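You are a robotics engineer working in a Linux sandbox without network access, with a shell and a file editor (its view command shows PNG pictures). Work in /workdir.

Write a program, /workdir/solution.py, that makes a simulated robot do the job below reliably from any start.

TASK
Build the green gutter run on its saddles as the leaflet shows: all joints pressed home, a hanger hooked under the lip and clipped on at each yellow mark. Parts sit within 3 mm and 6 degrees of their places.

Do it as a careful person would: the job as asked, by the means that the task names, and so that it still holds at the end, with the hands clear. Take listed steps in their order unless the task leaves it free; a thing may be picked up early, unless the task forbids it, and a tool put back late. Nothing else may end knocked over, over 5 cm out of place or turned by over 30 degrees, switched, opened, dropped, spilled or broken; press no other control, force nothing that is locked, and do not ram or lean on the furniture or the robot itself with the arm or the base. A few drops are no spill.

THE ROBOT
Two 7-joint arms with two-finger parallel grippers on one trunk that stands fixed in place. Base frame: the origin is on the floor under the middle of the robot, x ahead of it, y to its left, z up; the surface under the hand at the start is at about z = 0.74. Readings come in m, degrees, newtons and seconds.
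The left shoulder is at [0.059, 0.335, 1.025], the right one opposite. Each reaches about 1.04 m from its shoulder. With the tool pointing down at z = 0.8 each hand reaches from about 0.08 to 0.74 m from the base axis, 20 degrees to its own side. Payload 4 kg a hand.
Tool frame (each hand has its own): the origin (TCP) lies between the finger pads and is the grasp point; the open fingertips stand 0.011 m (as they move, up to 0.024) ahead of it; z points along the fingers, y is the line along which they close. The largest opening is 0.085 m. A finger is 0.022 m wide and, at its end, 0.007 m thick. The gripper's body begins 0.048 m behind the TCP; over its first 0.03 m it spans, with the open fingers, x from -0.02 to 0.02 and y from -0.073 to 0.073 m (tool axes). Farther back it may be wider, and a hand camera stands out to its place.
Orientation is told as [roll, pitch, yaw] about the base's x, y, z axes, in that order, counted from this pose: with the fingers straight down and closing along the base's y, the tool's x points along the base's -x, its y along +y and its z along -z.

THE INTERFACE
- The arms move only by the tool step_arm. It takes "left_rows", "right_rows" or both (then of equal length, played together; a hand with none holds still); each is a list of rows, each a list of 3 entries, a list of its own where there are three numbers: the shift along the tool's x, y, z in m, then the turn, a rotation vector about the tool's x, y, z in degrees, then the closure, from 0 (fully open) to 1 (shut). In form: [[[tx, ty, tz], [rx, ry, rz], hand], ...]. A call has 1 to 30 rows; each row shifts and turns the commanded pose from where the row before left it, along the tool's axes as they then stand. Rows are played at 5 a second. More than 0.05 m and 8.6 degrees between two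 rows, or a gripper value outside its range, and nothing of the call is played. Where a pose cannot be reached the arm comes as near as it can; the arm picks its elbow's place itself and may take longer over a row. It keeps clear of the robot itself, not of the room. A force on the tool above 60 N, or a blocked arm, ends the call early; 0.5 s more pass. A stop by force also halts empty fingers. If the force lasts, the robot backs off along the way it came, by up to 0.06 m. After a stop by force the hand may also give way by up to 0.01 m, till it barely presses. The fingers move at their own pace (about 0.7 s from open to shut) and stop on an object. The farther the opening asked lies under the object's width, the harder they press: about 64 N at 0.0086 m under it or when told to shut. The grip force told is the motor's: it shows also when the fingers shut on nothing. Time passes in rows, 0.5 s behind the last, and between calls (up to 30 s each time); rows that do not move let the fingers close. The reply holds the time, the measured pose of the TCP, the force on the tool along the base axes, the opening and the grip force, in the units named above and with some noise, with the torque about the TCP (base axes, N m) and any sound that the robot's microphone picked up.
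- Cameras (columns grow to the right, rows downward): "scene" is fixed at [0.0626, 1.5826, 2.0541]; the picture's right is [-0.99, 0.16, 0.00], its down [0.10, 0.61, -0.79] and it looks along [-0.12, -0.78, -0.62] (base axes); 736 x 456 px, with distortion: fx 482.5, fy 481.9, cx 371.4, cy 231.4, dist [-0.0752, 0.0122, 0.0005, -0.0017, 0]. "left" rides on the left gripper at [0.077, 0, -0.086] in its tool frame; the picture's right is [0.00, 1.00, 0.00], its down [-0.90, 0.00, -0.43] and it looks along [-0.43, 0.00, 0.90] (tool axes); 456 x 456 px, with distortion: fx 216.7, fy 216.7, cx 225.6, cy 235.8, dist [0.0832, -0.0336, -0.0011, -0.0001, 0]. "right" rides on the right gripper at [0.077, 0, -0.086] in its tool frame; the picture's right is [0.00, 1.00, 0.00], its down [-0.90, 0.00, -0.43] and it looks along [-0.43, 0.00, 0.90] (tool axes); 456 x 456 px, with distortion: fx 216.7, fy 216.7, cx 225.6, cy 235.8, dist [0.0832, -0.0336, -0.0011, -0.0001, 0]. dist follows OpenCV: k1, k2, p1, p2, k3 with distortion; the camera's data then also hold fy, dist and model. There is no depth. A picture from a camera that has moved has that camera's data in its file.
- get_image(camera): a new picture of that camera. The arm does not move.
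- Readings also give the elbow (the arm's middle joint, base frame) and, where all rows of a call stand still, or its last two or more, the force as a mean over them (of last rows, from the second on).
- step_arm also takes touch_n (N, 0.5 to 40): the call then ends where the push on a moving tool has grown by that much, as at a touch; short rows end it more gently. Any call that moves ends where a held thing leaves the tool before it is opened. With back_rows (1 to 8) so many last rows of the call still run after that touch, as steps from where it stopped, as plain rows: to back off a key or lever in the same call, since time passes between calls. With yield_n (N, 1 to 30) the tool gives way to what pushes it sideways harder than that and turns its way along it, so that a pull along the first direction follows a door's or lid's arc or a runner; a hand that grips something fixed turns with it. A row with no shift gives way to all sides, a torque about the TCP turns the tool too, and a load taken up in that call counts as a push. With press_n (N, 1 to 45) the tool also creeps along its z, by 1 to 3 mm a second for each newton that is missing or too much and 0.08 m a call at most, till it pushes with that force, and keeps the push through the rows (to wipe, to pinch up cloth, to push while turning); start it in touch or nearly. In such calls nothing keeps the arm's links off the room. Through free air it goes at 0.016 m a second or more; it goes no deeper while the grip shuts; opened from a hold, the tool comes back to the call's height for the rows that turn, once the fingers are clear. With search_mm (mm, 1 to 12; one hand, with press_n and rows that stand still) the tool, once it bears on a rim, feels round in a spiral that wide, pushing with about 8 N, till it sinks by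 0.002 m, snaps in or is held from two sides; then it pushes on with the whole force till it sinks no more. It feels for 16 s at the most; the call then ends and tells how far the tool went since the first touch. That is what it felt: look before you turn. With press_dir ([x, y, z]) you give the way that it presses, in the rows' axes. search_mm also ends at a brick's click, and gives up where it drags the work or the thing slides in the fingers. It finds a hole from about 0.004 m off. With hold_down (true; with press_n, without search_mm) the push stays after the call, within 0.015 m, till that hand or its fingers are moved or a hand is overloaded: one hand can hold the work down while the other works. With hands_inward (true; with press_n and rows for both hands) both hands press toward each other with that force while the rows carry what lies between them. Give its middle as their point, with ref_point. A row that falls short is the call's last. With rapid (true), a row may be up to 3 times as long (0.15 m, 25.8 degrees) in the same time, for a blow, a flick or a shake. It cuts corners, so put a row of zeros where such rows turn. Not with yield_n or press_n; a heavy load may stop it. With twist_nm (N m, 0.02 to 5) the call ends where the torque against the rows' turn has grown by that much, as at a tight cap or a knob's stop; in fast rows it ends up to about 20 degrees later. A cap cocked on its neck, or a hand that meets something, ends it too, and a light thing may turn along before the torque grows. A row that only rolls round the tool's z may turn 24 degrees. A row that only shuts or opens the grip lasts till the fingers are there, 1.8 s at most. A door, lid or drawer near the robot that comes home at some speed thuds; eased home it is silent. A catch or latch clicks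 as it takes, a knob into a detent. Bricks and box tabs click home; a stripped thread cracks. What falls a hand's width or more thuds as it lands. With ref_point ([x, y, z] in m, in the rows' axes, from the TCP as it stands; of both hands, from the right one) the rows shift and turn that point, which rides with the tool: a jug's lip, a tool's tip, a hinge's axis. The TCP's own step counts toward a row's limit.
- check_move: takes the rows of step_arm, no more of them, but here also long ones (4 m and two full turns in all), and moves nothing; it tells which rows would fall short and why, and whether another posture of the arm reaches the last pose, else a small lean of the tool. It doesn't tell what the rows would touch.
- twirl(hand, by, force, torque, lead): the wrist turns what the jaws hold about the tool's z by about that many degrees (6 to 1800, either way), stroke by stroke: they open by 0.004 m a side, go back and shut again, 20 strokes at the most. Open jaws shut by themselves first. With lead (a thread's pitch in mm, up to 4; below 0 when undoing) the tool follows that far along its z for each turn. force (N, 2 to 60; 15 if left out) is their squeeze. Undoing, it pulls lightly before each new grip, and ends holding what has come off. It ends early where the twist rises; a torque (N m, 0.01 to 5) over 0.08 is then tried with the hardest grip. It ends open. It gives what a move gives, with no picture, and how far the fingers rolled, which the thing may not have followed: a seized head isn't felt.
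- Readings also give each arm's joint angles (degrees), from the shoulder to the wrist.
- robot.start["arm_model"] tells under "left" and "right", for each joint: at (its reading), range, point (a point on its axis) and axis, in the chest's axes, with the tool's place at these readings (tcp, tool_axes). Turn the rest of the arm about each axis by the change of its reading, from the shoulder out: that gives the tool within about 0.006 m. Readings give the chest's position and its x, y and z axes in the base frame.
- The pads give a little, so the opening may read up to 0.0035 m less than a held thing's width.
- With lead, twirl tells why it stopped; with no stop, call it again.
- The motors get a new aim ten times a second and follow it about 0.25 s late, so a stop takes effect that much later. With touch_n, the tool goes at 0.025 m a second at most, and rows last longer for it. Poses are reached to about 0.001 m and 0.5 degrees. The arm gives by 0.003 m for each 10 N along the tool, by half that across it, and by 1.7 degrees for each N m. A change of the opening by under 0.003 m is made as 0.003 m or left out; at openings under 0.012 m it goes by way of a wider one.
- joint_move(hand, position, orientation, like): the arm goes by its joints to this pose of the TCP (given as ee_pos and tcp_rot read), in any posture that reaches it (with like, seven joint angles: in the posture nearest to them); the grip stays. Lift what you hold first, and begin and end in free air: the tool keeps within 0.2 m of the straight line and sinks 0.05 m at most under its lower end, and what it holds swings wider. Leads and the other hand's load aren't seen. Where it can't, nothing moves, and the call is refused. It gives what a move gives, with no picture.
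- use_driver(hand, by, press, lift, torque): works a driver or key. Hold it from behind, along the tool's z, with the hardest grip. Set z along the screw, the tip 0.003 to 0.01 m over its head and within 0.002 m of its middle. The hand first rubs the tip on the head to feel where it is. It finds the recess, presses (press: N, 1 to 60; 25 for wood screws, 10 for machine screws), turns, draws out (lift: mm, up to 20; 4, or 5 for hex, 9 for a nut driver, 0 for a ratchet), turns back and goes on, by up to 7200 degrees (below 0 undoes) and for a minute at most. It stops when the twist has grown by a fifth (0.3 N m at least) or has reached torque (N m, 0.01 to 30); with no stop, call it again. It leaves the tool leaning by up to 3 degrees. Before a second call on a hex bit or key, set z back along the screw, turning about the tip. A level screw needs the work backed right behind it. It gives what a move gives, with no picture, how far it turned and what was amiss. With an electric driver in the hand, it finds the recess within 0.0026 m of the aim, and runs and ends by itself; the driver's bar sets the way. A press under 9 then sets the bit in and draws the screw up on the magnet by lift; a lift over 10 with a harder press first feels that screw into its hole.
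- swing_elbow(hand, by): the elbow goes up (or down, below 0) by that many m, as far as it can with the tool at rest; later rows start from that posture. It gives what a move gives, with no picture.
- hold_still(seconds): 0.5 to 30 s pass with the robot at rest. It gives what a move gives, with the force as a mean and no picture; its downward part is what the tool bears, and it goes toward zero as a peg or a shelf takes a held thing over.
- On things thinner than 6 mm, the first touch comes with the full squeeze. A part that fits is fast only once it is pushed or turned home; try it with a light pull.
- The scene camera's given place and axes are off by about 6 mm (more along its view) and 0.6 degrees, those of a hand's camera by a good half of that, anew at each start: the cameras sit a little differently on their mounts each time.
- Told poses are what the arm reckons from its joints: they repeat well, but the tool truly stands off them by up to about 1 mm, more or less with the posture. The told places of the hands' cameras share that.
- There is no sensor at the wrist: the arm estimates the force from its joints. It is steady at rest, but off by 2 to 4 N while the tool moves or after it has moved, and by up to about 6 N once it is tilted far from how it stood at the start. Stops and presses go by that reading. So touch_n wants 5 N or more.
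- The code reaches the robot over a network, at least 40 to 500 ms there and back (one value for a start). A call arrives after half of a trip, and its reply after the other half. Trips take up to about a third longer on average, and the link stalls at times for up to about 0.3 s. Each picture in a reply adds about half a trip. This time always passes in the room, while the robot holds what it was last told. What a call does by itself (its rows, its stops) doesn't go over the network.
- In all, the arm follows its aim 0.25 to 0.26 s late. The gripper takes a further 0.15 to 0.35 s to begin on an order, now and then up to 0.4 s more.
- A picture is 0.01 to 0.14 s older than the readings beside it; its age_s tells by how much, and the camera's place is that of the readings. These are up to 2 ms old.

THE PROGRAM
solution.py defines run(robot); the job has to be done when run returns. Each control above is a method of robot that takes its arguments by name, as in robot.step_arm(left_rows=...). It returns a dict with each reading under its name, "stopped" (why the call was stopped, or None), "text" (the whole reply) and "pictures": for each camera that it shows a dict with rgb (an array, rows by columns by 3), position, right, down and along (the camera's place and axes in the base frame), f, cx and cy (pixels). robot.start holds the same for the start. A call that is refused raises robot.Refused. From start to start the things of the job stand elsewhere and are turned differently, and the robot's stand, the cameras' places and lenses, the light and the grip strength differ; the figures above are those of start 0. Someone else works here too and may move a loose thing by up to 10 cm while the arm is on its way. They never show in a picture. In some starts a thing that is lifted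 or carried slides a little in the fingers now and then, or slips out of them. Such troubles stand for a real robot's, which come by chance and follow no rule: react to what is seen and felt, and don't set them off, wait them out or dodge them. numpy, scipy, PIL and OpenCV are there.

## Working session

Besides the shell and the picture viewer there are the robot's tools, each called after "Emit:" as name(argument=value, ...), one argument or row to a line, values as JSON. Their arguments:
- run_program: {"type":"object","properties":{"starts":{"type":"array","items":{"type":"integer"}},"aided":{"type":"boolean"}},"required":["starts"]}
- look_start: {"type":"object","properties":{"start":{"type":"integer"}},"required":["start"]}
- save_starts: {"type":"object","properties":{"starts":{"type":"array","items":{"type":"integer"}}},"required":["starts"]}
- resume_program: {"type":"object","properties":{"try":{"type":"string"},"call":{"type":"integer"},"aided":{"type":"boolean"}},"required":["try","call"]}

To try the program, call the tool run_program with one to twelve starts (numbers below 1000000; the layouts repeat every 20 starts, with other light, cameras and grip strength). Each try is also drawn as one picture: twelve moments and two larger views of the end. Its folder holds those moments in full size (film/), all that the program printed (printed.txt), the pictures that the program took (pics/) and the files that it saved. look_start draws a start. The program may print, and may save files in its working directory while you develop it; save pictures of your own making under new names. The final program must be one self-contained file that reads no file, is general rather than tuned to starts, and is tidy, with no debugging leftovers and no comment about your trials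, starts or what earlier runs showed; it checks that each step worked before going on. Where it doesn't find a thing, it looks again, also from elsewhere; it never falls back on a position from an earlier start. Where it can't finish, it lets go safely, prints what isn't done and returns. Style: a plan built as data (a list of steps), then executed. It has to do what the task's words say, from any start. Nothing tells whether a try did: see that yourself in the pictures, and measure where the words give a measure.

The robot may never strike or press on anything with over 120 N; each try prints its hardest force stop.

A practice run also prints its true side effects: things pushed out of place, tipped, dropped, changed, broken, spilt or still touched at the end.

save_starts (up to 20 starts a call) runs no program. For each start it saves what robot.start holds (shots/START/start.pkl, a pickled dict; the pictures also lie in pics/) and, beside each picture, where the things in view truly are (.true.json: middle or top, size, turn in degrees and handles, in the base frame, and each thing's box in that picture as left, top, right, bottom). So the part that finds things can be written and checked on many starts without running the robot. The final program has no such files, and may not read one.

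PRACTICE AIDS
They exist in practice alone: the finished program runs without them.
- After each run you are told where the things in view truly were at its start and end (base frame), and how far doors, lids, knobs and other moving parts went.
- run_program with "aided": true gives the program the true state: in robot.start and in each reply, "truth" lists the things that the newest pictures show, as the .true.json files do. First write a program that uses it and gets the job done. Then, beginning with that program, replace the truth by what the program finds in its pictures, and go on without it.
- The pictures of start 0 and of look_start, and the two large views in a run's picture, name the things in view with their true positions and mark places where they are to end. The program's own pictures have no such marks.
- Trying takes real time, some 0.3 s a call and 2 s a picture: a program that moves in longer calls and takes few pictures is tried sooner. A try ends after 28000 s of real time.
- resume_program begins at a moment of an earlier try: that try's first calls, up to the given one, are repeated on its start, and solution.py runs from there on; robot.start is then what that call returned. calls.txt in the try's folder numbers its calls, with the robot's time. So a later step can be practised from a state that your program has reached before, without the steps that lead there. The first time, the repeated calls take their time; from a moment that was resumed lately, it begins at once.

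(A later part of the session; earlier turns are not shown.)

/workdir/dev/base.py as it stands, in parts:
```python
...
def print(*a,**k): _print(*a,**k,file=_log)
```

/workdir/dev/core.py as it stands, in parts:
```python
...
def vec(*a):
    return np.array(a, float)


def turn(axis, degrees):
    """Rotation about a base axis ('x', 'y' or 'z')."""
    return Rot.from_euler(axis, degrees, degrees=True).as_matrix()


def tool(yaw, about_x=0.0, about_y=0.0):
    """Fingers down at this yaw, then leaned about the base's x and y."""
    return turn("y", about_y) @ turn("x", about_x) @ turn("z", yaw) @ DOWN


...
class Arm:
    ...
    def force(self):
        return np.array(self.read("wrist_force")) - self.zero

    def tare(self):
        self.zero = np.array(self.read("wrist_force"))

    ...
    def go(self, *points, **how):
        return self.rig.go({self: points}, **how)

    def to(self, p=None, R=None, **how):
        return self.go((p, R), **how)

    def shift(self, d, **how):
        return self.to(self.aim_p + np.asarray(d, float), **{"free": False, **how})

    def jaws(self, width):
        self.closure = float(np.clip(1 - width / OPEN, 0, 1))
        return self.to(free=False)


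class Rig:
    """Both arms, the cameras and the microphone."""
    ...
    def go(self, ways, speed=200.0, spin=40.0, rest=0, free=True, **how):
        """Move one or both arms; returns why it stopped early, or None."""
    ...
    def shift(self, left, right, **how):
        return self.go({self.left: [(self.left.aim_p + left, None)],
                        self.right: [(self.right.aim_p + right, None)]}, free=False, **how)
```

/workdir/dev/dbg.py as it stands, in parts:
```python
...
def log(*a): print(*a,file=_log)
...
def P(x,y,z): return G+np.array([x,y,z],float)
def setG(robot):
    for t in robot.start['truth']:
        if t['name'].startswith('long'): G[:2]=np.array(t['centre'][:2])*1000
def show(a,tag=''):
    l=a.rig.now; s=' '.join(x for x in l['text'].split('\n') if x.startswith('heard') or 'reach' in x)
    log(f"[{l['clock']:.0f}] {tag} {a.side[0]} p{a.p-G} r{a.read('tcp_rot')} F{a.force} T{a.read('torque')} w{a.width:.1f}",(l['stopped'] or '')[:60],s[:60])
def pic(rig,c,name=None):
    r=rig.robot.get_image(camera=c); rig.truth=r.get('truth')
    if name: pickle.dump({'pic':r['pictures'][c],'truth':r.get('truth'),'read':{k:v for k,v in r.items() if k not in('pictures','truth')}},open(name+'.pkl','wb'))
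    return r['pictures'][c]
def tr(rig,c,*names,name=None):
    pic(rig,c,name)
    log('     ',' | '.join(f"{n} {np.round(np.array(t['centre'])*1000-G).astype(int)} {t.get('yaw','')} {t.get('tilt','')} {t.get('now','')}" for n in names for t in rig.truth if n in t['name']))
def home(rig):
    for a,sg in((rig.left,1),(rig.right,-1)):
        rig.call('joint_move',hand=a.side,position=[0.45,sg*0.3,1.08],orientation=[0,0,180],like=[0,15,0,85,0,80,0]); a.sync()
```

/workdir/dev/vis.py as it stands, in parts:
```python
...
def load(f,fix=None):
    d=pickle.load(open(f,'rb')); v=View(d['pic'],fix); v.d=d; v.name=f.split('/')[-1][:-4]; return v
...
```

```bash
cd /workdir; cat dev/e23.py; cat runs/033_start7/calls.txt | tail -30; cat runs/033_start7/log.txt | tail -40; cat dev/vis.py dev/plane.py dev/mont.py
```

```text
def run(robot):
    rig=Rig(robot); L,R=rig.left,rig.right
    if rig.now['clock']<1: setG(robot); home(rig)
    L.go((P(8,188,130),tool(90)),(P(8,188,-5),None),speed=150); show(L); L.tare()
    jx=-163-65.5; jy=-256-13.5
    R.to(P(jx,jy,110),tool(270)); R.jaws(16); R.to(P(jx,jy,-36+99),speed=80); R.jaws(0); show(R)
    tr(rig,'right','joiner','long')
    R.go((P(jx,jy,140),None),(P(-65.5,-160-13.5-37,140),None),speed=120); R.to(P(-65.5,-160-13.5-37,94),speed=60); show(R)
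    tr(rig,'right','joiner','long')
    R.to(P(-65.5,-161-13.5,94),speed=20,free=False); show(R); R.tare()
    tr(rig,'right','joiner','long')
    L.to(P(8,179,-5),speed=20,free=False); show(L)
    rig.shift(vec(0,-44,0),vec(0,-43,0),speed=30,rest=2); show(L); show(R)
    tr(rig,'right','joiner','long',name='a')
    for i in range(22):
        fl,fr=L.force[1],-R.force[1]
        want=min(4+4*i,48); dl=np.clip((want-fl)*0.7,-3,4); dr=np.clip((0.53*want-fr)*0.7,-3,3)
        rig.shift(vec(0,-dl,0),vec(0,dr,0),speed=10,rest=2); show(L,i); show(R)
        if i%4==3: tr(rig,'right','joiner','long','board')
        if rig.sounds or rig.now['stopped']: break
    tr(rig,'right','joiner','long','board',name='b'); pic(rig,'left','c')
1 8.7 s joint_move
2 16.7 s joint_move
3 20.7 s step_arm
4 23.6 s step_arm
5 25.2 s step_arm
6 26.5 s step_arm
7 27.9 s step_arm
8 27.9 s get_image
9 31.1 s step_arm
10 32.5 s step_arm
11 32.5 s get_image
12 35.1 s step_arm
13 35.2 s get_image
14 36.4 s step_arm
15 38.9 s step_arm
16 39.0 s get_image
17 40.4 s step_arm
18 41.8 s step_arm
19 43.2 s step_arm
20 44.5 s step_arm
21 44.6 s get_image
22 46.0 s step_arm
23 47.4 s step_arm
24 48.9 s step_arm
25 49.0 s get_image
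26 49.1 s get_image
[21]  l p[  8.5 187.4  -5.1] r[-0.1, 0.1, 90.0] F[-0.2 -0.8  0.6] T[0.1, 0.04, 0.08] w85.2  
[28]  r p[-228.6 -269.3   63.7] r[0.0, -0.1, -90.0] F[ 1.3 -2.  -1.3] T[0.41, 0.07, -0.08] w2.0  
      joiner [-163 -256   11] 0.0 90  | long [ 0  0 45] -90.0 0 
[32]  r p[ -65.4 -210.7   94.7] r[-0.1, 0.1, -89.9] F[ 0.9  0.4 -1.8] T[0.11, 0.34, -0.13] w2.0  
      joiner [   0 -197   42] 0.0 90  | long [ 0  0 45] -90.0 0 
[35]  r p[ -65.1 -175.1   95.5] r[0.1, 0.0, -90.0] F[ 1.  -2.4 -1.5] T[0.26, 0.27, -0.25] w2.0  
      joiner [   0 -161   43] 0.0 90  | long [ 0  1 45] -90.0 0 
[36]  l p[  8.2 179.3  -4.7] r[-0.2, 0.0, 90.0] F[1.6 2.6 0.1] T[-0.22, 0.37, 0.11] w85.2  
[39]  l p[  8.3 135.9  -5.3] r[-0.2, 0.1, 90.0] F[ 1.   1.5 -0.4] T[0.01, 0.21, 0.06] w85.2  
[39]  r p[ -65.5 -217.7   95. ] r[0.0, 0.1, -89.9] F[-1.4  3.6 -0.2] T[-0.24, 0.06, 0.0] w2.0  
      joiner [   0 -204   42] 0.0 90  | long [  0 -38  45] -90.0 0 
[40] 0 l p[  8.8 134.7  -5.1] r[-0.2, 0.1, 89.9] F[ 0.9  3.2 -0.9] T[-0.15, 0.18, 0.01] w85.2  
[40]  r p[ -65.2 -214.8   95.1] r[0.0, 0.0, -90.1] F[-0.8  0.3  1.5] T[-0.02, 0.08, -0.14] w2.0  
[42] 1 l p[  8.7 134.2  -5.3] r[-0.2, 0.3, 89.8] F[ 1.5  7.5 -1.7] T[-0.25, 0.2, -0.11] w85.2  
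[42]  r p[ -64.8 -214.5   95.1] r[0.0, -0.5, -90.4] F[-1.1 -3.8  2.3] T[-0.26, 0.02, -0.31] w2.0  
[43] 2 l p[  8.8 133.2  -5.2] r[-0.2, 0.4, 89.9] F[ 1.1 11.6 -1.6] T[-0.37, 0.16, -0.2] w85.2  
[43]  r p[ -64.6 -214.7   95.2] r[0.1, -0.7, -90.6] F[-1.7 -7.   2. ] T[-0.22, -0.03, -0.42] w2.0  
[44] 3 l p[  8.7 132.7  -5. ] r[-0.3, 0.5, 90.0] F[ 1.1 15.  -2.9] T[-0.48, 0.12, -0.16] w85.2  
[44]  r p[ -64.  -215.1   94.9] r[0.0, -0.5, -90.6] F[ -1.4 -10.1   2.3] T[0.01, 0.0, -0.36] w2.0  
      joiner [   2 -203   42] -1.0 90  | long [  1 -41  45] -90.0 0  | board [ -70 -100  -20] -90.0 0 
[46] 4 l p[  9.  132.2  -5.2] r[-0.3, 0.6, 89.9] F[ 1.8 17.8 -2.5] T[-0.58, 0.2, -0.23] w85.2  
[46]  r p[ -64.2 -215.5   94.9] r[0.0, -0.4, -90.5] F[ -1.6 -10.7   2.7] T[0.04, 0.0, -0.31] w2.0  
[47] 5 l p[  9.  131.3  -5.4] r[-0.3, 0.7, 89.9] F[ 1.9 22.7 -3.5] T[-0.66, 0.15, -0.38] w85.2  
[47]  r p[ -64.1 -216.5   94.9] r[0.0, -0.5, -90.4] F[ -2.8 -14.3   4.5] T[0.05, -0.01, -0.18] w2.0  
[49] 6 l p[  9.4 129.7  -5.4] r[-0.4, 0.8, 89.8] F[ 3.4 25.2 -3. ] T[-0.79, 0.17, -0.43] w84.8  heard: snap
[49]  r p[ -64.  -217.8   95.5] r[0.0, -0.6, -90.2] F[ -6.2 -17.5   6.7] T[0.13, -0.3, -0.07] w2.0  heard: snap
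      joiner [   1 -205   43] 0.0 90  | long [  1 -43  45] -90.0 0  | board [ -70 -100  -20] -90.0 0 
import numpy as np, cv2, pickle, glob
from scipy.spatial.transform import Rotation as Rot
from scipy.optimize import least_squares
from scipy.ndimage import map_coordinates
class View:
    def __init__(s,pic,fix=None):
        s.rgb=np.asarray(pic['rgb']); s.p0=np.array(pic['position'],float)
        s.R0=Rot.from_matrix(np.column_stack([pic['right'],pic['down'],pic['along']])).as_matrix()
        s.K=np.array([[pic['f'],0,pic['cx']],[0,pic.get('fy',pic['f']),pic['cy']],[0,0,1.]]); s.dist=np.array(pic.get('dist',np.zeros(5)),float)
        s.set(np.zeros(6) if fix is None else fix)
    def set(s,fix):
        s.p=s.p0+s.R0@fix[:3]; s.R=s.R0@Rot.from_rotvec(fix[3:6]).as_matrix()
        s.k=fix[6:9] if len(fix)>6 else np.zeros(3)
    def proj(s,X):
        c=(np.asarray(X)-s.p)@s.R; z=np.maximum(c[...,2],1e-3)
        x=c[...,0]/z;y=c[...,1]/z;r2=np.minimum(x*x+y*y,2.6);k1,k2,p1,p2,k3=s.dist
        g=1+r2*(k1+r2*(k2+r2*k3))
        u=x*g+2*p1*x*y+p2*(r2+2*x*x); v=y*g+p1*(r2+2*y*y)+2*p2*x*y
        return np.stack([u*s.K[0,0]*(1+s.k[0])+s.K[0,2]+s.k[1]*200,v*s.K[1,1]*(1+s.k[0])+s.K[1,2]+s.k[2]*200],-1)
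    def ray(s,uv):
        K=s.K.copy(); K[0,0]*=1+s.k[0];K[1,1]*=1+s.k[0];K[0,2]+=s.k[1]*200;K[1,2]+=s.k[2]*200
        n=cv2.undistortPointsIter(np.array(uv,float).reshape(-1,1,2),K,s.dist,None,None,(3,30,1e-9)).reshape(-1,2)
        return np.c_[n,np.ones(len(n))]@s.R.T
    def onplane(s,uv,z,ax=2):
        d=s.ray(uv); return s.p+d*((z-s.p[ax])/d[:,ax])[:,None]
    def sample(s,X,img=None,interp=cv2.INTER_LINEAR):
        uv=s.proj(X).astype(np.float32)
        return cv2.remap(s.rgb if img is None else img,uv[...,0],uv[...,1],interp)
def load(f,fix=None):
    d=pickle.load(open(f,'rb')); v=View(d['pic'],fix); v.d=d; v.name=f.split('/')[-1][:-4]; return v
def woodmask(rgb):
    f=cv2.GaussianBlur(rgb,(0,0),1).astype(np.float32)+1
    r,g,b=f[...,0],f[...,1],f[...,2]
    return ((r/b>1.22)&(r/g>1.0)&(r/g<1.5)&(g>45)).astype(np.uint8)
def calib(views,z,box,nk=6,verbose=True,fixz=True):
    xs=np.arange(box[0],box[1],0.001);ys=np.arange(box[2],box[3],0.001)
    fix=np.zeros(nk)
    for it,S in enumerate([10,4,2,2]):
        X=np.stack(list(np.meshgrid(xs,ys,indexing='ij'))+[np.full((len(xs),len(ys)),z)],-1)
        O=[]
        for v in views:
            v.set(fix); g=np.log(v.rgb.astype(np.float32).mean(2)+5)
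            o=v.sample(X,g); m=v.sample(X,woodmask(v.rgb)*255)>250
            d=X-v.p; m&=(-d[...,2]/np.linalg.norm(d,axis=-1)>0.55)
            o=cv2.GaussianBlur(o,(0,0),1.0)-cv2.GaussianBlur(o,(0,0),3.0)
            O.append((o,cv2.erode(m.astype(np.uint8),np.ones((41,41)),borderValue=0)))
        M=[];h=15
        for i in range(len(views)):
            gx,gy=np.gradient(O[i][0])
            for j in range(i):
                ok=(O[i][1]&O[j][1])
                for a in range(30,len(xs)-30,12):
                    for c in range(30,len(ys)-30,12):
                        if not ok[a,c]: continue
                        T=O[i][0][a-h:a+h+1,c-h:c+h+1]
                        r=cv2.matchTemplate(O[j][0][a-h-S:a+h+S+1,c-h-S:c+h+S+1],T,cv2.TM_CCOEFF_NORMED)
                        k=np.unravel_index(r.argmax(),r.shape)
                        if r[k]<0.7 or min(k)==0 or max(k)==2*S: continue
                        q=r[k[0]-1:k[0]+2,k[1]-1:k[1]+2].astype(float)
                        gr=np.array([q[2,1]-q[0,1],q[1,2]-q[1,0]])/2
                        H=-np.array([[q[2,1]+q[0,1]-2*q[1,1],(q[2,2]+q[0,0]-q[2,0]-q[0,2])/4],[0,q[1,2]+q[1,0]-2*q[1,1]]]);H[1,0]=H[0,1]
                        if np.linalg.eigvalsh(H)[0]<=1e-3: continue
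                        d=np.array(k)-S+np.linalg.solve(H,gr)
                        L=np.linalg.cholesky(H/np.trace(H)).T
                        M.append((i,j,views[i].proj(X[a,c]),views[j].proj(X[a,c]+np.r_[d*0.001,0]),L))
        I=np.array([m[0] for m in M]);J=np.array([m[1] for m in M]);U=np.array([m[2] for m in M]);V=np.array([m[3] for m in M]);L=np.array([m[4] for m in M])
        def res(x):
            A=np.zeros((len(M),3));B=A.copy()
            zz=z if fixz else x[-1]
            for k,v in enumerate(views):
                v.set(x[:nk])
                if (I==k).any(): A[I==k]=v.onplane(U[I==k],zz)
                if (J==k).any(): B[J==k]=v.onplane(V[J==k],zz)
            return np.r_[np.einsum('nij,nj->ni',L,(A-B)[:,:2]).ravel()*1000,x[:nk]*30]
        r=least_squares(res,np.r_[fix,z],loss='cauchy',f_scale=0.3 if it else 1.0,x_scale=0.001)
        fix=r.x[:nk]; z=r.x[-1]
        if verbose: print(it,len(M),np.round(fix*1000,2),round(z,4),'med',np.median(np.abs(r.fun)).round(3))
    for v in views: v.set(fix)
    return fix,z
from vis import *
def rect(v,O,U,W,ur,wr,s=6,step=10,lines=None,gain=1.0,label=None):
    """orthophoto on plane O+u*U+w*W, ranges in mm, w up"""
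    us=np.arange(ur[0],ur[1],1/s);ws=np.arange(wr[1],wr[0],-1/s)
    uu,ww=np.meshgrid(us,ws)
    X=np.array(O)+uu[...,None]*np.array(U)/1000+ww[...,None]*np.array(W)/1000
    im=v.sample(X,interp=cv2.INTER_CUBIC)[:,:,::-1]
    im=(255*(im/255.)**(1/gain)).astype(np.uint8).copy()
    ov=im.copy()
    for u in range(int(np.ceil(ur[0]/step))*step,ur[1],step):
        x=int(round((u-ur[0])*s)); cv2.line(ov,(x,0),(x,len(ws)),(0,255,255),1)
    for w in range(int(np.ceil(wr[0]/step))*step,wr[1],step):
        y=int(round((wr[1]-w)*s)); cv2.line(ov,(0,y),(len(us),y),(0,255,255),1)
    im=cv2.addWeighted(im,0.8,ov,0.2,0)
    for u in range(int(np.ceil(ur[0]/step))*step,ur[1],step): cv2.putText(im,str(u),(int((u-ur[0])*s)+1,len(ws)-3),0,0.38,(0,255,255),1)
    for w in range(int(np.ceil(wr[0]/step))*step,wr[1],step): cv2.putText(im,str(w),(1,int((wr[1]-w)*s)-2),0,0.38,(0,255,255),1)
    for l in lines or []:
        l=np.array(l,float); cv2.polylines(im,[np.round(np.c_[(l[:,0]-ur[0])*s,(wr[1]-l[:,1])*s]*16).astype(np.int32)],False,(0,0,255),1,cv2.LINE_AA,4)
    cv2.putText(im,label or v.name,(30,14),0,0.5,(255,255,255),1)
    return im
def tile(ims,cols,out='/workdir/pics/m.png'):
    h=max(i.shape[0] for i in ims);w=max(i.shape[1] for i in ims);rows=(len(ims)+cols-1)//cols
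    M=np.zeros((h*rows,w*cols,3),np.uint8)
    for k,i in enumerate(ims): M[k//cols*h:k//cols*h+i.shape[0],k%cols*w:k%cols*w+i.shape[1]]=i
    cv2.imwrite(out,M)
import sys,pickle,cv2,numpy as np,glob
# mont.py out scale cols rot files...
out,scale,cols,rot=sys.argv[1],float(sys.argv[2]),int(sys.argv[3]),int(sys.argv[4])
ims=[]
for f in sys.argv[5:]:
    im=pickle.load(open(f,'rb'))['pic']['rgb'][:,:,::-1] if f.endswith('pkl') else cv2.imread(f)
    im=np.ascontiguousarray(im)
    if rot: im=cv2.rotate(im,cv2.ROTATE_180)
    im=cv2.resize(im,None,fx=scale,fy=scale,interpolation=cv2.INTER_CUBIC)
    cv2.putText(im,f.split('/')[-1][:-4],(4,16),0,0.55,(0,255,255),1)
    ims.append(im)
h=max(i.shape[0] for i in ims);w=max(i.shape[1] for i in ims)
rows=(len(ims)+cols-1)//cols
M=np.zeros((h*rows,w*cols,3),np.uint8)
for k,i in enumerate(ims): M[k//cols*h:k//cols*h+i.shape[0],k%cols*w:k%cols*w+i.shape[1]]=i
cv2.imwrite(out,M)
```

View /workdir/start0/pics/000_scene.png

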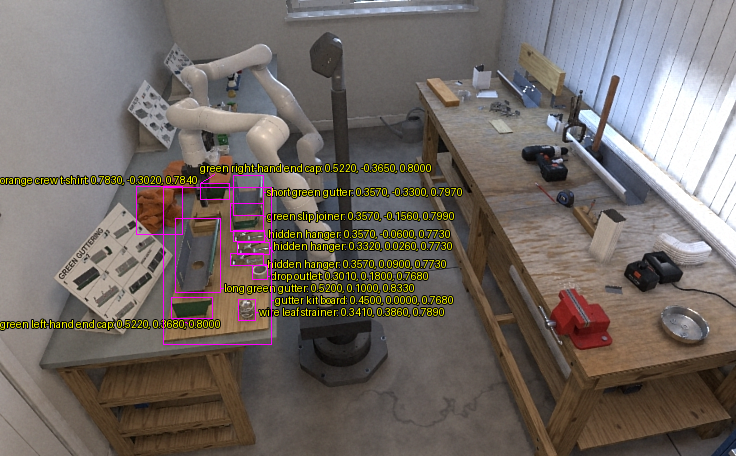

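```bash
cd /workdir; ls runs/004_start7/ runs/033_start7; cat shots/7/pics/000_scene.true.json | python3 -c "
import json,sys
d=json.load(sys.stdin)
for t in (d if isinstance(d,list) else d.get('things',d)): print(t)
"; python3 dev/mont.py pics/m.png 1.5 2 1 shots/7/pics/000_left.png shots/7/pics/000_right.png
```

```text
runs/004_start7/:
calls.txt
film.png
h_s0.pkl
h_s1.pkl
h_top.pkl
j_top.pkl
j_y90.pkl
j_y90b.pkl
l_end.pkl
l_end2.pkl
l_top.pkl
lc_top.pkl
leaf.pkl
o_s1.pkl
o_s2.pkl
printed.txt
rc_in.pkl
rc_in2.pkl
rc_out.pkl
rc_top.pkl
s_end0.pkl
s_end1.pkl
sad_top.pkl
solution.py
w_s.pkl
w_top.pkl

runs/033_start7:
a.pkl
b.pkl
c.pkl
calls.txt
film
film.png
log.txt
pics
printed.txt
solution.py
{'name': 'long green gutter', 'centre': [0.52, 0.25, 0.833], 'size': [0.32, 0.128, 0.09], 'yaw': -90.0, 'tilt': 0, 'foot_top_z': [0.788, 0.878], 'box': [504, 93, 564, 150]}
{'name': 'hidden hanger', 'centre': [0.357, 0.24, 0.773], 'size': [0.022, 0.126, 0.042], 'yaw': -90.0, 'tilt': 1, 'foot_top_z': [0.751, 0.794], 'box': [492, 135, 515, 150]}
{'name': 'hidden hanger', 'centre': [0.357, 0.165, 0.773], 'size': [0.022, 0.126, 0.042], 'yaw': -90.0, 'tilt': 1, 'foot_top_z': [0.751, 0.794], 'box': [500, 145, 524, 159]}
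{'name': 'hidden hanger', 'centre': [0.357, 0.09, 0.773], 'size': [0.022, 0.126, 0.042], 'yaw': -90.0, 'tilt': 1, 'foot_top_z': [0.751, 0.794], 'box': [509, 155, 533, 169]}
{'name': 'wire leaf strainer', 'centre': [0.346, 0.547, 0.789], 'size': [0.056, 0.056, 0.075], 'yaw': 92.0, 'tilt': 0, 'foot_top_z': [0.752, 0.827], 'box': [464, 97, 475, 111]}
{'name': 'green slip joiner', 'centre': [0.357, -0.006, 0.799], 'size': [0.137, 0.095, 0.06], 'yaw': 0.0, 'tilt': 90, 'foot_top_z': [0.752, 0.847], 'box': [522, 157, 554, 184]}
{'name': 'short green gutter', 'centre': [0.357, -0.18, 0.797], 'size': [0.128, 0.09, 0.19], 'yaw': 0.0, 'tilt': 90, 'foot_top_z': [0.752, 0.842], 'box': [537, 173, 587, 218]}
{'name': 'green left-hand end cap', 'centre': [0.522, 0.518, 0.8], 'size': [0.137, 0.095, 0.015], 'yaw': -180.0, 'tilt': 92, 'foot_top_z': [0.752, 0.848], 'box': [504, 85, 511, 99]}
{'name': 'green right-hand end cap', 'centre': [0.522, -0.215, 0.8], 'size': [0.137, 0.095, 0.015], 'yaw': 0.0, 'tilt': 90, 'foot_top_z': [0.752, 0.847], 'box': [583, 179, 605, 199]}
{'name': 'drop outlet', 'centre': [0.354, 0.314, 0.768], 'size': [0.058, 0.058, 0.033], 'yaw': 157.0, 'tilt': 0, 'foot_top_z': [0.752, 0.785], 'box': [491, 127, 501, 139]}
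{'name': 'clip', 'centre': [0.42, 0.09, 0.774], 'moves': 'turns', 'axis': [0.0, -1.0, 0.0], 'pivot': [0.42, 0.09, 0.782], 'now': -6.0, 'shut_open': [-6.0, 25.0]}
{'name': 'gutter kit board', 'centre': [0.45, 0.15, 0.768], 'size': [0.9, 0.36, 0.057], 'yaw': -90.0, 'tilt': 0, 'foot_top_z': [0.74, 0.797], 'box': [462, 94, 614, 229]}
{'name': 'orange crew t-shirt', 'centre': [0.783, -0.152, 0.784], 'corners': [[0.698, -0.052, 0.742], [0.72, -0.228, 0.801], [0.873, -0.223, 0.743], [0.848, -0.005, 0.747]], 'top_z': 0.884, 'own_corners': [[0.877, -0.144, 0.743], [0.773, -0.171, 0.742], [0.864, -0.023, 0.752], [0.852, -0.212, 0.741]], 'lies_open': 0.12, 'neck': [0.673, -0.12, 0.744], 'box': [598, 150, 643, 187]}
```

View /workdir/pics/m.png

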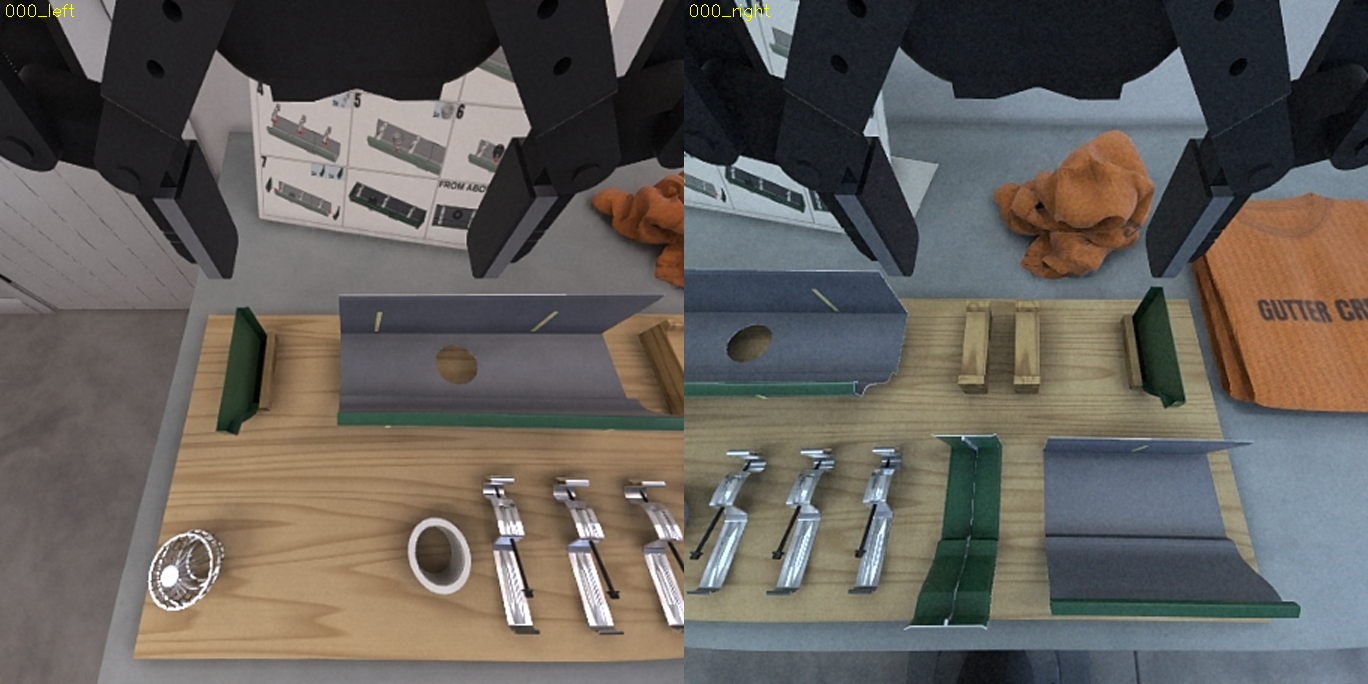

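```bash
cd /workdir; cat > dev/e24.py <<'EOF'

def squeeze(rig,share=1.0,top=48):
    L,R=rig.left,rig.right; n=len(rig.sounds)
    for i in range(22):
        fl,fr=L.force[1],-R.force[1]
        want=min(4+4*i,top); dl=np.clip((want-fl)*0.7,-3,4); dr=np.clip((share*want-fr)*0.7,-3,4)
        rig.shift(vec(0,-dl,0),vec(0,dr,0),speed=10,rest=2); show(L,i); show(R)
        if len(rig.sounds)>n or rig.now['stopped']: break
    rig.go({L:[(L.p+vec(0,1,0),None)],R:[(R.p,None)]},speed=30,free=False,rest=2); show(L,'unl'); show(R)

def run(robot):
    rig=Rig(robot); L,R=rig.left,rig.right
    if rig.now['clock']<1: setG(robot); home(rig)
    L.go((P(8,188,130),tool(90)),(P(8,188,-5),None),speed=150); show(L); L.tare()
    jx=-163-65.5; jy=-256-13.5
    R.to(P(jx,jy,110),tool(270)); R.jaws(16); R.to(P(jx,jy,-36+99),speed=80); R.jaws(0); show(R)
    R.go((P(jx,jy,140),None),(P(-65.5,-160-13.5-37,140),None),speed=120); R.to(P(-65.5,-160-13.5-37,94),speed=60); show(R)
    R.to(P(-65.5,-161-13.5,94),speed=20,free=False); show(R); R.tare()
    L.to(P(8,179,-5),speed=20,free=False); show(L)
    rig.shift(vec(0,-44,0),vec(0,-43,0),speed=30,rest=2); show(L); show(R)
    squeeze(rig,0.53)
    rig.go({L:[(P(8,188,-5),None)],R:[(P(-65.5,-161-13.5,95),None)]},speed=30,rest=2); show(L); show(R)
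    R.jaws(16); R.to(P(-65.5,-174,140))
    tr(rig,'right','joiner','long','board')
    sx=-163+63; sy=-430
    R.to(P(sx,sy,120)); R.to(P(sx,sy,-36+70),speed=80); R.jaws(0); show(R)
    R.go((P(sx,sy,70+40),None),(P(63,-257-40,70+40),None),speed=120); R.to(P(63,-257-40,71),speed=60); show(R); R.tare()
    tr(rig,'right','short','long')
    R.to(P(63,-258,71),speed=20,free=False); show(R)
    tr(rig,'right','short','joiner','long')
    R.jaws(16); R.to(P(63,-258,130)); R.jaws(85); R.go((P(8,-352-19.5-9,130),None),(P(8,-352-19.5-9,-5),None),speed=150); show(R); R.tare();L.tare()
    tr(rig,'right','short','joiner','long',name='a')
    rig.shift(vec(0,-9,0),vec(0,8,0),speed=20,rest=2); show(L); show(R)
    squeeze(rig,1.0)
    tr(rig,'right','short','joiner','long','board',name='b')
    rig.shift(vec(0,9,0),vec(0,-9,0),speed=20,rest=2); show(L); show(R)
    rig.shift(vec(0,0,140),vec(0,0,140),speed=150); show(L); show(R)
EOF
cat dev/core.py dev/dbg.py dev/e24.py > solution.py; python3 dev/mont.py pics/m.png 1.5 3 0 runs/004_start7/{h_s0,h_s1,h_top}.pkl
```

```text
(no output)
```

Emit:
run_program(
  starts=[7],
  aided=true,
)

```text
start 7: the program ran to its end; ended at 95 s after 50 calls; force stops 0; side effects: none; picture: runs/034_start7/film.png
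truly, at the start (base frame, m): long green gutter middle [0.52, 0.25, 0.833], turned -90.0 degrees; hidden hanger middle [0.357, 0.24, 0.773], turned -90.0 degrees; hidden hanger middle [0.357, 0.165, 0.773], turned -90.0 degrees; hidden hanger middle [0.357, 0.09, 0.773], turned -90.0 degrees; wire leaf strainer middle [0.346, 0.547, 0.789], turned 92.0 degrees; green slip joiner middle [0.357, -0.006, 0.799], turned 0.0 degrees; short green gutter middle [0.357, -0.18, 0.797], turned 0.0 degrees; green left-hand end cap middle [0.522, 0.518, 0.8], turned -180.0 degrees; green right-hand end cap middle [0.522, -0.215, 0.8], turned 0.0 degrees; drop outlet middle [0.354, 0.314, 0.768], turned 157.0 degrees; clip middle [0.42, 0.09, 0.774], turned to -6.0 degrees (shut -6.0, open 25.0); gutter kit board middle [0.45, 0.15, 0.768], turned -90.0 degrees; orange crew t-shirt middle [0.783, -0.152, 0.784], its own corners (two of the hem, then the upper outer ends) [[0.877, -0.144, 0.743], [0.773, -0.171, 0.742], [0.864, -0.023, 0.752], [0.852, -0.212, 0.741]], the middle of its top edge [0.673, -0.12, 0.744], 12% lying open
truly, at the end (base frame, m): long green gutter middle [0.522, 0.248, 0.833], turned -90.0 degrees; hidden hanger middle [0.357, 0.24, 0.773], turned -90.0 degrees; hidden hanger middle [0.357, 0.165, 0.773], turned -90.0 degrees; hidden hanger middle [0.357, 0.09, 0.773], turned -90.0 degrees; wire leaf strainer middle [0.346, 0.547, 0.789], turned 92.0 degrees; green slip joiner middle [0.522, 0.087, 0.831], turned 0.0 degrees; short green gutter middle [0.523, -0.01, 0.833], turned 0.0 degrees; green left-hand end cap middle [0.522, 0.517, 0.8], turned -180.0 degrees; green right-hand end cap middle [0.573, -0.216, 0.8], turned -1.0 degrees;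 drop outlet middle [0.354, 0.314, 0.768], turned 157.0 degrees; clip middle [0.42, 0.09, 0.774], turned to -6.0 degrees (shut -6.0, open 25.0); orange crew t-shirt middle [0.783, -0.152, 0.784], its own corners (two of the hem, then the upper outer ends) [[0.877, -0.144, 0.743], [0.773, -0.171, 0.742], [0.864, -0.023, 0.752], [0.852, -0.212, 0.741]], the middle of its top edge [0.673, -0.12, 0.744], 12% lying open; gutter kit board middle [0.45, 0.15, 0.768], turned -90.0 degrees; gutter leaflet middle [0.871, 0.326, 0.873], turned -101.0 degrees; folded crew t-shirt middle [0.649, -0.464, 0.769], turned -89.0 degrees; folded crew t-shirt middle [0.666, -0.459, 0.749], turned -91.0 degrees
truly, parts that move: clip turns from -6 (shut) to 25 (open) degrees: -6 at the start, -6 to -6 on the way, -6 at the end; clip turns from -6 (shut) to 25 (open) degrees: -6 at the start, -6 to -6 on the way, -6 at the end; clip turns from -6 (shut) to 25 (open) degrees: -6 at the start, -6 to -6 on the way, -6 at the end; clip turns from -6 (shut) to 25 (open) degrees: -6 at the start, -6 to -6 on the way, -6 at the end
```

View /workdir/pics/m.png

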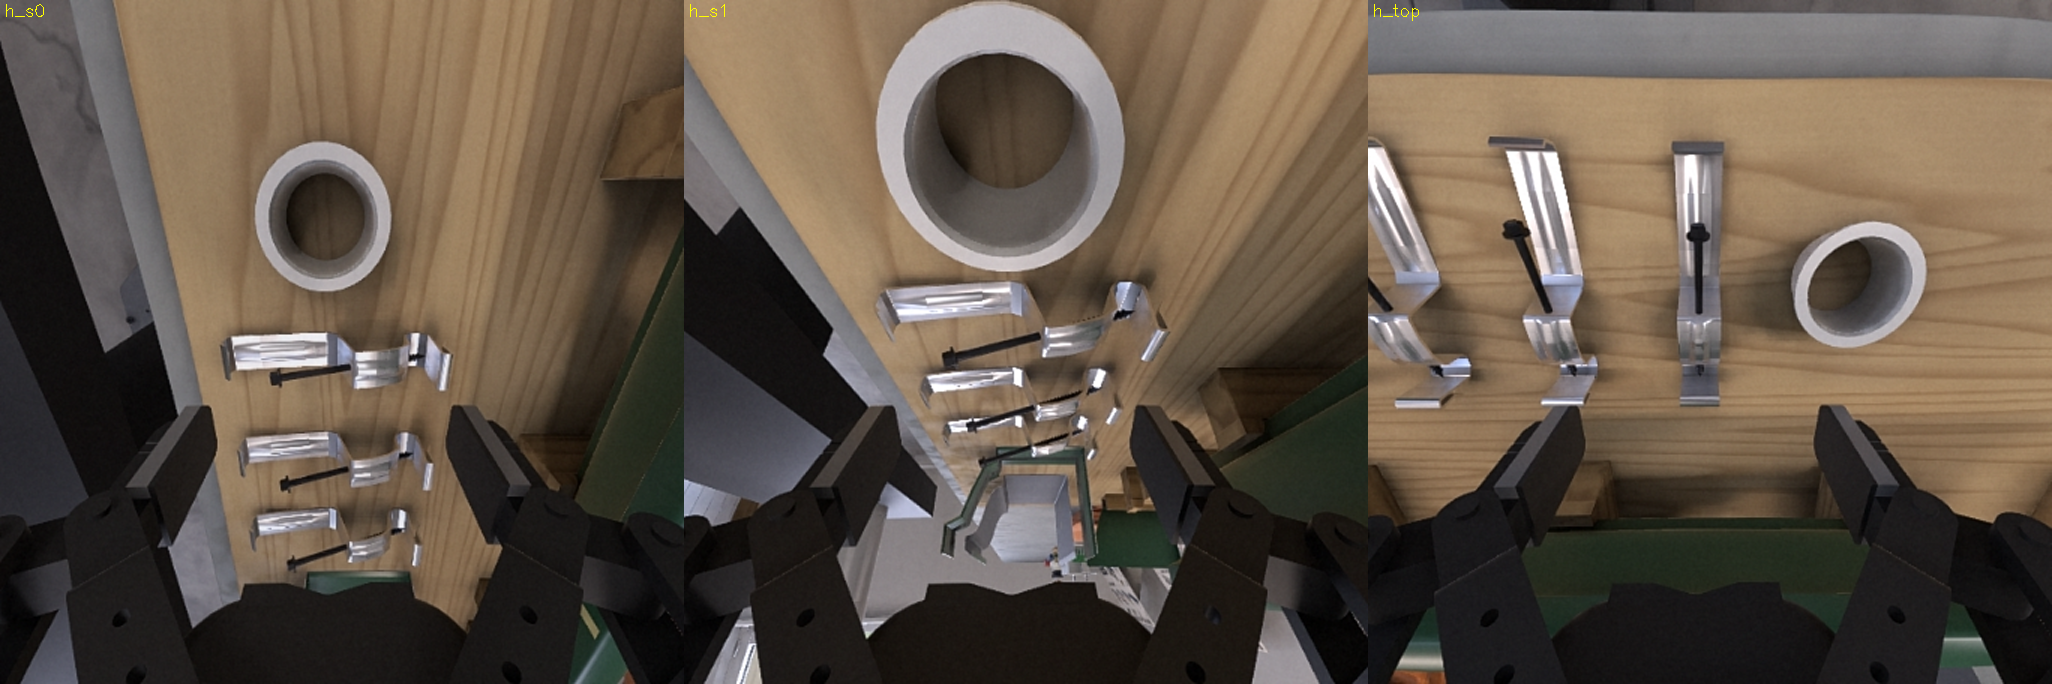

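```bash
cd /workdir; sed -n 20,200p runs/034_start7/log.txt | cut -c1-150; tail -3 runs/034_start7/calls.txt; python3 - <<'EOF'
import pickle
for n in 'ab':
    d=pickle.load(open(f'/workdir/runs/034_start7/{n}.pkl','rb'))
    print([(t['name'],t['centre']) for t in d['truth'] if 'cap' in t['name']])
EOF
```

```text
[51] unl l p[  9.2 130.7  -5.7] r[-0.1, 0.0, 89.7] F[0.9 1.6 1.3] T[0.05, 0.15, 0.12] w85.2  
[51]  r p[ -63.6 -216.6   93.9] r[0.5, -0.1, -90.0] F[-1.  -1.8 -0.2] T[0.23, -0.15, -0.23] w2.0  
[54]  l p[  8.6 188.1  -5.6] r[-0.1, -0.1, 89.7] F[ 1.3 -0.3  0.3] T[0.24, 0.11, 0.14] w85.2  
[54]  r p[ -64.7 -175.1   95.3] r[0.1, 0.1, -90.1] F[-0.4  0.4  0.2] T[-0.06, -0.1, -0.16] w2.0  
      joiner [   1 -162   43] 0.0 90  | long [ 1 -1 45] -90.0 0  | board [ -70 -100  -20] -90.0 0 
[61]  r p[-100.1 -429.9   33.8] r[0.1, 0.1, -90.1] F[-0.1 -1.4  1.4] T[0.49, 0.27, -0.04] w2.4  
[66]  r p[  63.4 -296.8   73.1] r[0.1, 0.0, -90.1] F[-0.4 -1.   6.3] T[-0.2, 0.47, -0.15] w2.4  
      short [   0 -297   45] 0.0 90  | long [ 1 -1 45] -90.0 0 
[69]  r p[  64.2 -258.8   72.9] r[0.1, 0.1, -90.1] F[ 1.3 -3.3  0.1] T[0.47, 0.34, -0.12] w2.4  
      short [   1 -259   45] 0.0 90  | joiner [   1 -162   43] 0.0 90  | long [ 1  0 45] -90.0 0 
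[76]  r p[   8.3 -380.7   -6.2] r[0.0, 0.1, -90.0] F[ 0.2  0.6 -4. ] T[0.26, -0.15, -0.05] w85.2  
      short [   1 -259   45] 0.0 90  | joiner [   1 -162   43] 0.0 90  | long [ 1  0 45] -90.0 0 
[78]  l p[  8.5 179.3  -5.5] r[-0.1, -0.1, 89.7] F[-0.6 -0.3  0.9] T[0.06, 0.06, 0.02] w85.2  
[78]  r p[   7.8 -373.1   -6. ] r[0.1, 0.1, -90.0] F[-0.1 -1.5 -1.2] T[0.53, -0.1, -0.1] w85.2  
[79] 0 l p[  8.6 176.4  -5.6] r[-0.1, -0.1, 89.7] F[ 0.6 -0.7  1. ] T[0.01, 0.19, 0.09] w85.2  
[79]  r p[   8.9 -371.3   -6. ] r[0.1, 0.1, -90.0] F[ 0.3 -1.4 -1.5] T[0.54, -0.05, -0.21] w85.2  
[80] 1 l p[  8.6 173.   -5.7] r[-0.1, 0.0, 89.6] F[0.4 2.8 1.9] T[-0.19, 0.38, -0.07] w85.2  
[80]  r p[   8.6 -367.5   -5.9] r[0.0, 0.3, -89.9] F[-1.  -4.6 -1.8] T[0.76, -0.17, -0.06] w85.2  
[82] 2 l p[  8.5 172.9  -5.7] r[-0.1, 0.2, 89.7] F[1.  7.7 0.9] T[-0.36, 0.39, -0.14] w85.2  
[82]  r p[   8.6 -367.1   -5.9] r[0.0, 0.4, -89.6] F[-1.6 -9.5 -0.5] T[0.91, -0.15, 0.19] w85.2  
[83] 3 l p[  8.6 172.3  -5.6] r[-0.1, 0.4, 89.7] F[ 1.8 14.   0.5] T[-0.54, 0.43, -0.22] w85.2  
[83]  r p[   9.1 -367.2   -6.1] r[-0.1, 0.6, -89.4] F[ -0.5 -14.9   1.4] T[1.06, 0.04, 0.38] w85.2  
[85] 4 l p[  8.2 172.   -5.5] r[-0.2, 0.6, 89.8] F[ 1.7 19.1  0.5] T[-0.72, 0.42, -0.27] w85.2  
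[85]  r p[   9.3 -367.    -6.1] r[-0.1, 0.7, -89.4] F[ -1.  -19.9   2.2] T[1.25, 0.01, 0.48] w85.2  
[86] 5 l p[  8.9 171.6  -5.3] r[-0.2, 0.7, 89.8] F[ 0.7 22.6 -0.7] T[-0.89, 0.27, -0.4] w85.2  
[86]  r p[   9.6 -367.4   -6.2] r[-0.1, 0.8, -89.5] F[ -1.5 -23.7   2.9] T[1.41, 0.02, 0.5] w85.2  
[88] 6 l p[  8.3 170.6  -5.5] r[-0.3, 0.8, 90.0] F[-0.3 27.2 -1.6] T[-1.01, 0.18, -0.34] w85.2  
[88]  r p[   9.8 -367.5   -6.5] r[-0.1, 0.9, -89.6] F[ -1.8 -28.5   3.9] T[1.59, 0.0, 0.52] w85.2  
[89] 7 l p[  8.  170.5  -5. ] r[-0.3, 1.0, 90.1] F[ 0.7 30.8 -1. ] T[-1.1, 0.28, -0.34] w85.2  
[89]  r p[   9.9 -367.5   -6.5] r[-0.1, 1.0, -89.6] F[ -2.6 -31.9   4.8] T[1.72, -0.02, 0.58] w85.2  
[90] 8 l p[  8.4 169.9  -4.3] r[-0.4, 1.1, 90.0] F[ 0.6 36.  -1.6] T[-1.21, 0.22, -0.48] w85.2  heard: snap
[90]  r p[  10.4 -367.7   -6.2] r[-0.1, 1.1, -89.3] F[ -5.  -35.8   4.2] T[1.77, -0.23, 0.81] w85.2  heard: snap
[92] unl l p[  8.4 171.2  -4.7] r[-0.1, 0.0, 89.7] F[ 1.6 -0.7 -0.9] T[0.15, 0.28, 0.11] w85.2  
[92]  r p[  10.8 -368.2   -6.2] r[0.0, 0.3, -89.9] F[ 0.1 -2.1 -0.5] T[0.31, 0.11, -0.02] w85.2  
      short [   3 -260   45] 0.0 90  | joiner [   2 -163   43] 0.0 90  | long [ 2 -2 45] -90.0 0  | board [ -70 -100  -20] -90.0 0 
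[94]  l p[  8.8 180.1  -4.7] r[-0.1, -0.1, 89.7] F[ 0.7 -1.7 -0.8] T[0.16, 0.14, 0.19] w85.2  
[94]  r p[  10.5 -377.2   -7.1] r[0.1, 0.1, -90.0] F[-0.1  1.5 -0.7] T[0.08, 0.05, -0.18] w85.2  
[95]  l p[  7.9 179.7 136.1] r[-0.2, -0.1, 89.8] F[ 0.2 -1.1 -0.5] T[0.09, 0.18, 0.07] w85.2  
[95]  r p[  10.  -377.1  134.1] r[0.1, 0.2, -90.1] F[-0.3 -0.3 -2.3] T[0.21, 0.0, -0.21] w85.2  
48 92.2 s get_image
49 93.9 s step_arm
50 95.4 s step_arm
[('green left-hand end cap', [0.522, 0.517, 0.8]), ('green right-hand end cap', [0.573, -0.216, 0.8])]
[('green left-hand end cap', [0.522, 0.517, 0.8]), ('green right-hand end cap', [0.573, -0.216, 0.8])]
```

View /workdir/runs/034_start7/film.png

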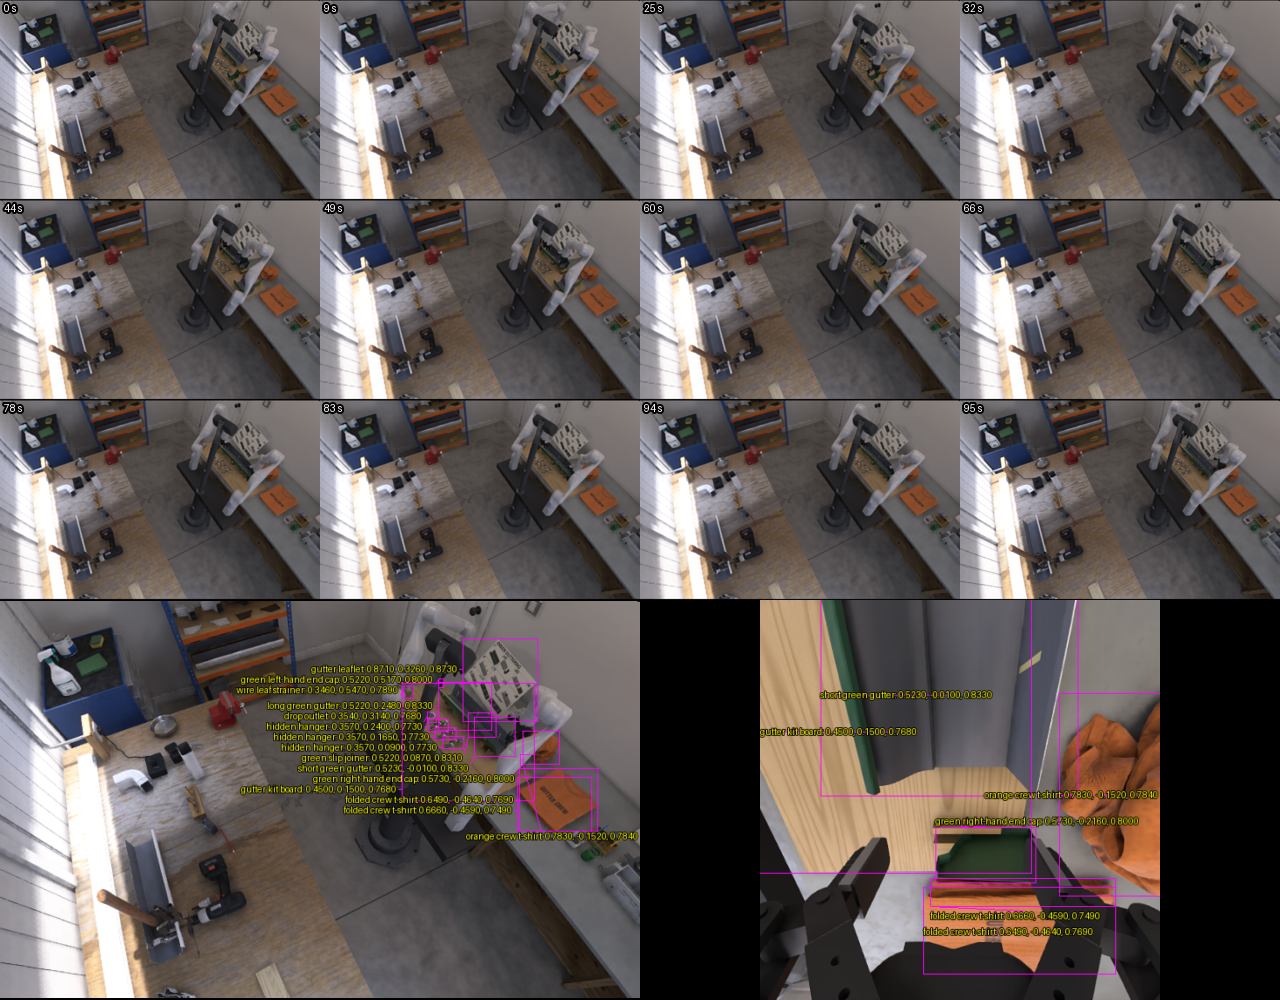

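```bash
cd /workdir
cat > dev/e25.py <<'EOF'

GRIP=vec(12,0,26)
def hang_pose(heel_x,heel_z,y,tilt):
    Q=turn('y',-tilt)
    return P(heel_x+2,y,heel_z)+Q@(GRIP-vec(-58.5,0,6)), Q@tool(180)
def trh(rig,c,name=None):
    pic(rig,c,name)
    for t in rig.truth:
        if ('hanger' in t['name'] or t['name']=='clip') and t['centre'][2]>0.80:
            log('     ',t['name'],np.round(np.array(t['centre'])*1000-G),t.get('yaw',''),t.get('tilt',''),t.get('now',''),np.round(np.array(t.get('pivot',G/1000))*1000-G))
        if 'long' in t['name']: log('      long',np.round(np.array(t['centre'])*1000-G),t.get('yaw',''),t.get('tilt',''))
def run(robot):
    rig=Rig(robot); L,R=rig.left,rig.right
    R.jaws(0); R.to(P(0,-400,150),tool(180)); R.to(P(0,-390,130),tool(90,45)); show(R)
    L.jaws(42); L.to(P(-163+12,-160,120),tool(180)); L.to(P(-163+12,-160,-36+26),speed=80); L.jaws(0); show(L)
    L.to(P(-163+12,-160,170)); trh(rig,'left','a')
    y=-267
    L.go(hang_pose(-38,110,y,30),hang_pose(-38,63,y,30),speed=100); show(L); L.tare()
    trh(rig,'right','b'); trh(rig,'left','c')
    L.go(hang_pose(-50,63,y,30),speed=20,free=False); show(L); trh(rig,'right','d')
    L.go(hang_pose(-53,65.5,y,20),speed=20,spin=10,free=False); show(L); trh(rig,'right','e')
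    L.go(hang_pose(-55,66.5,y,10),speed=20,spin=10,free=False); show(L); trh(rig,'right','f')
EOF
cat dev/core.py dev/dbg.py dev/e25.py > solution.py
```

```text
(no output)
```

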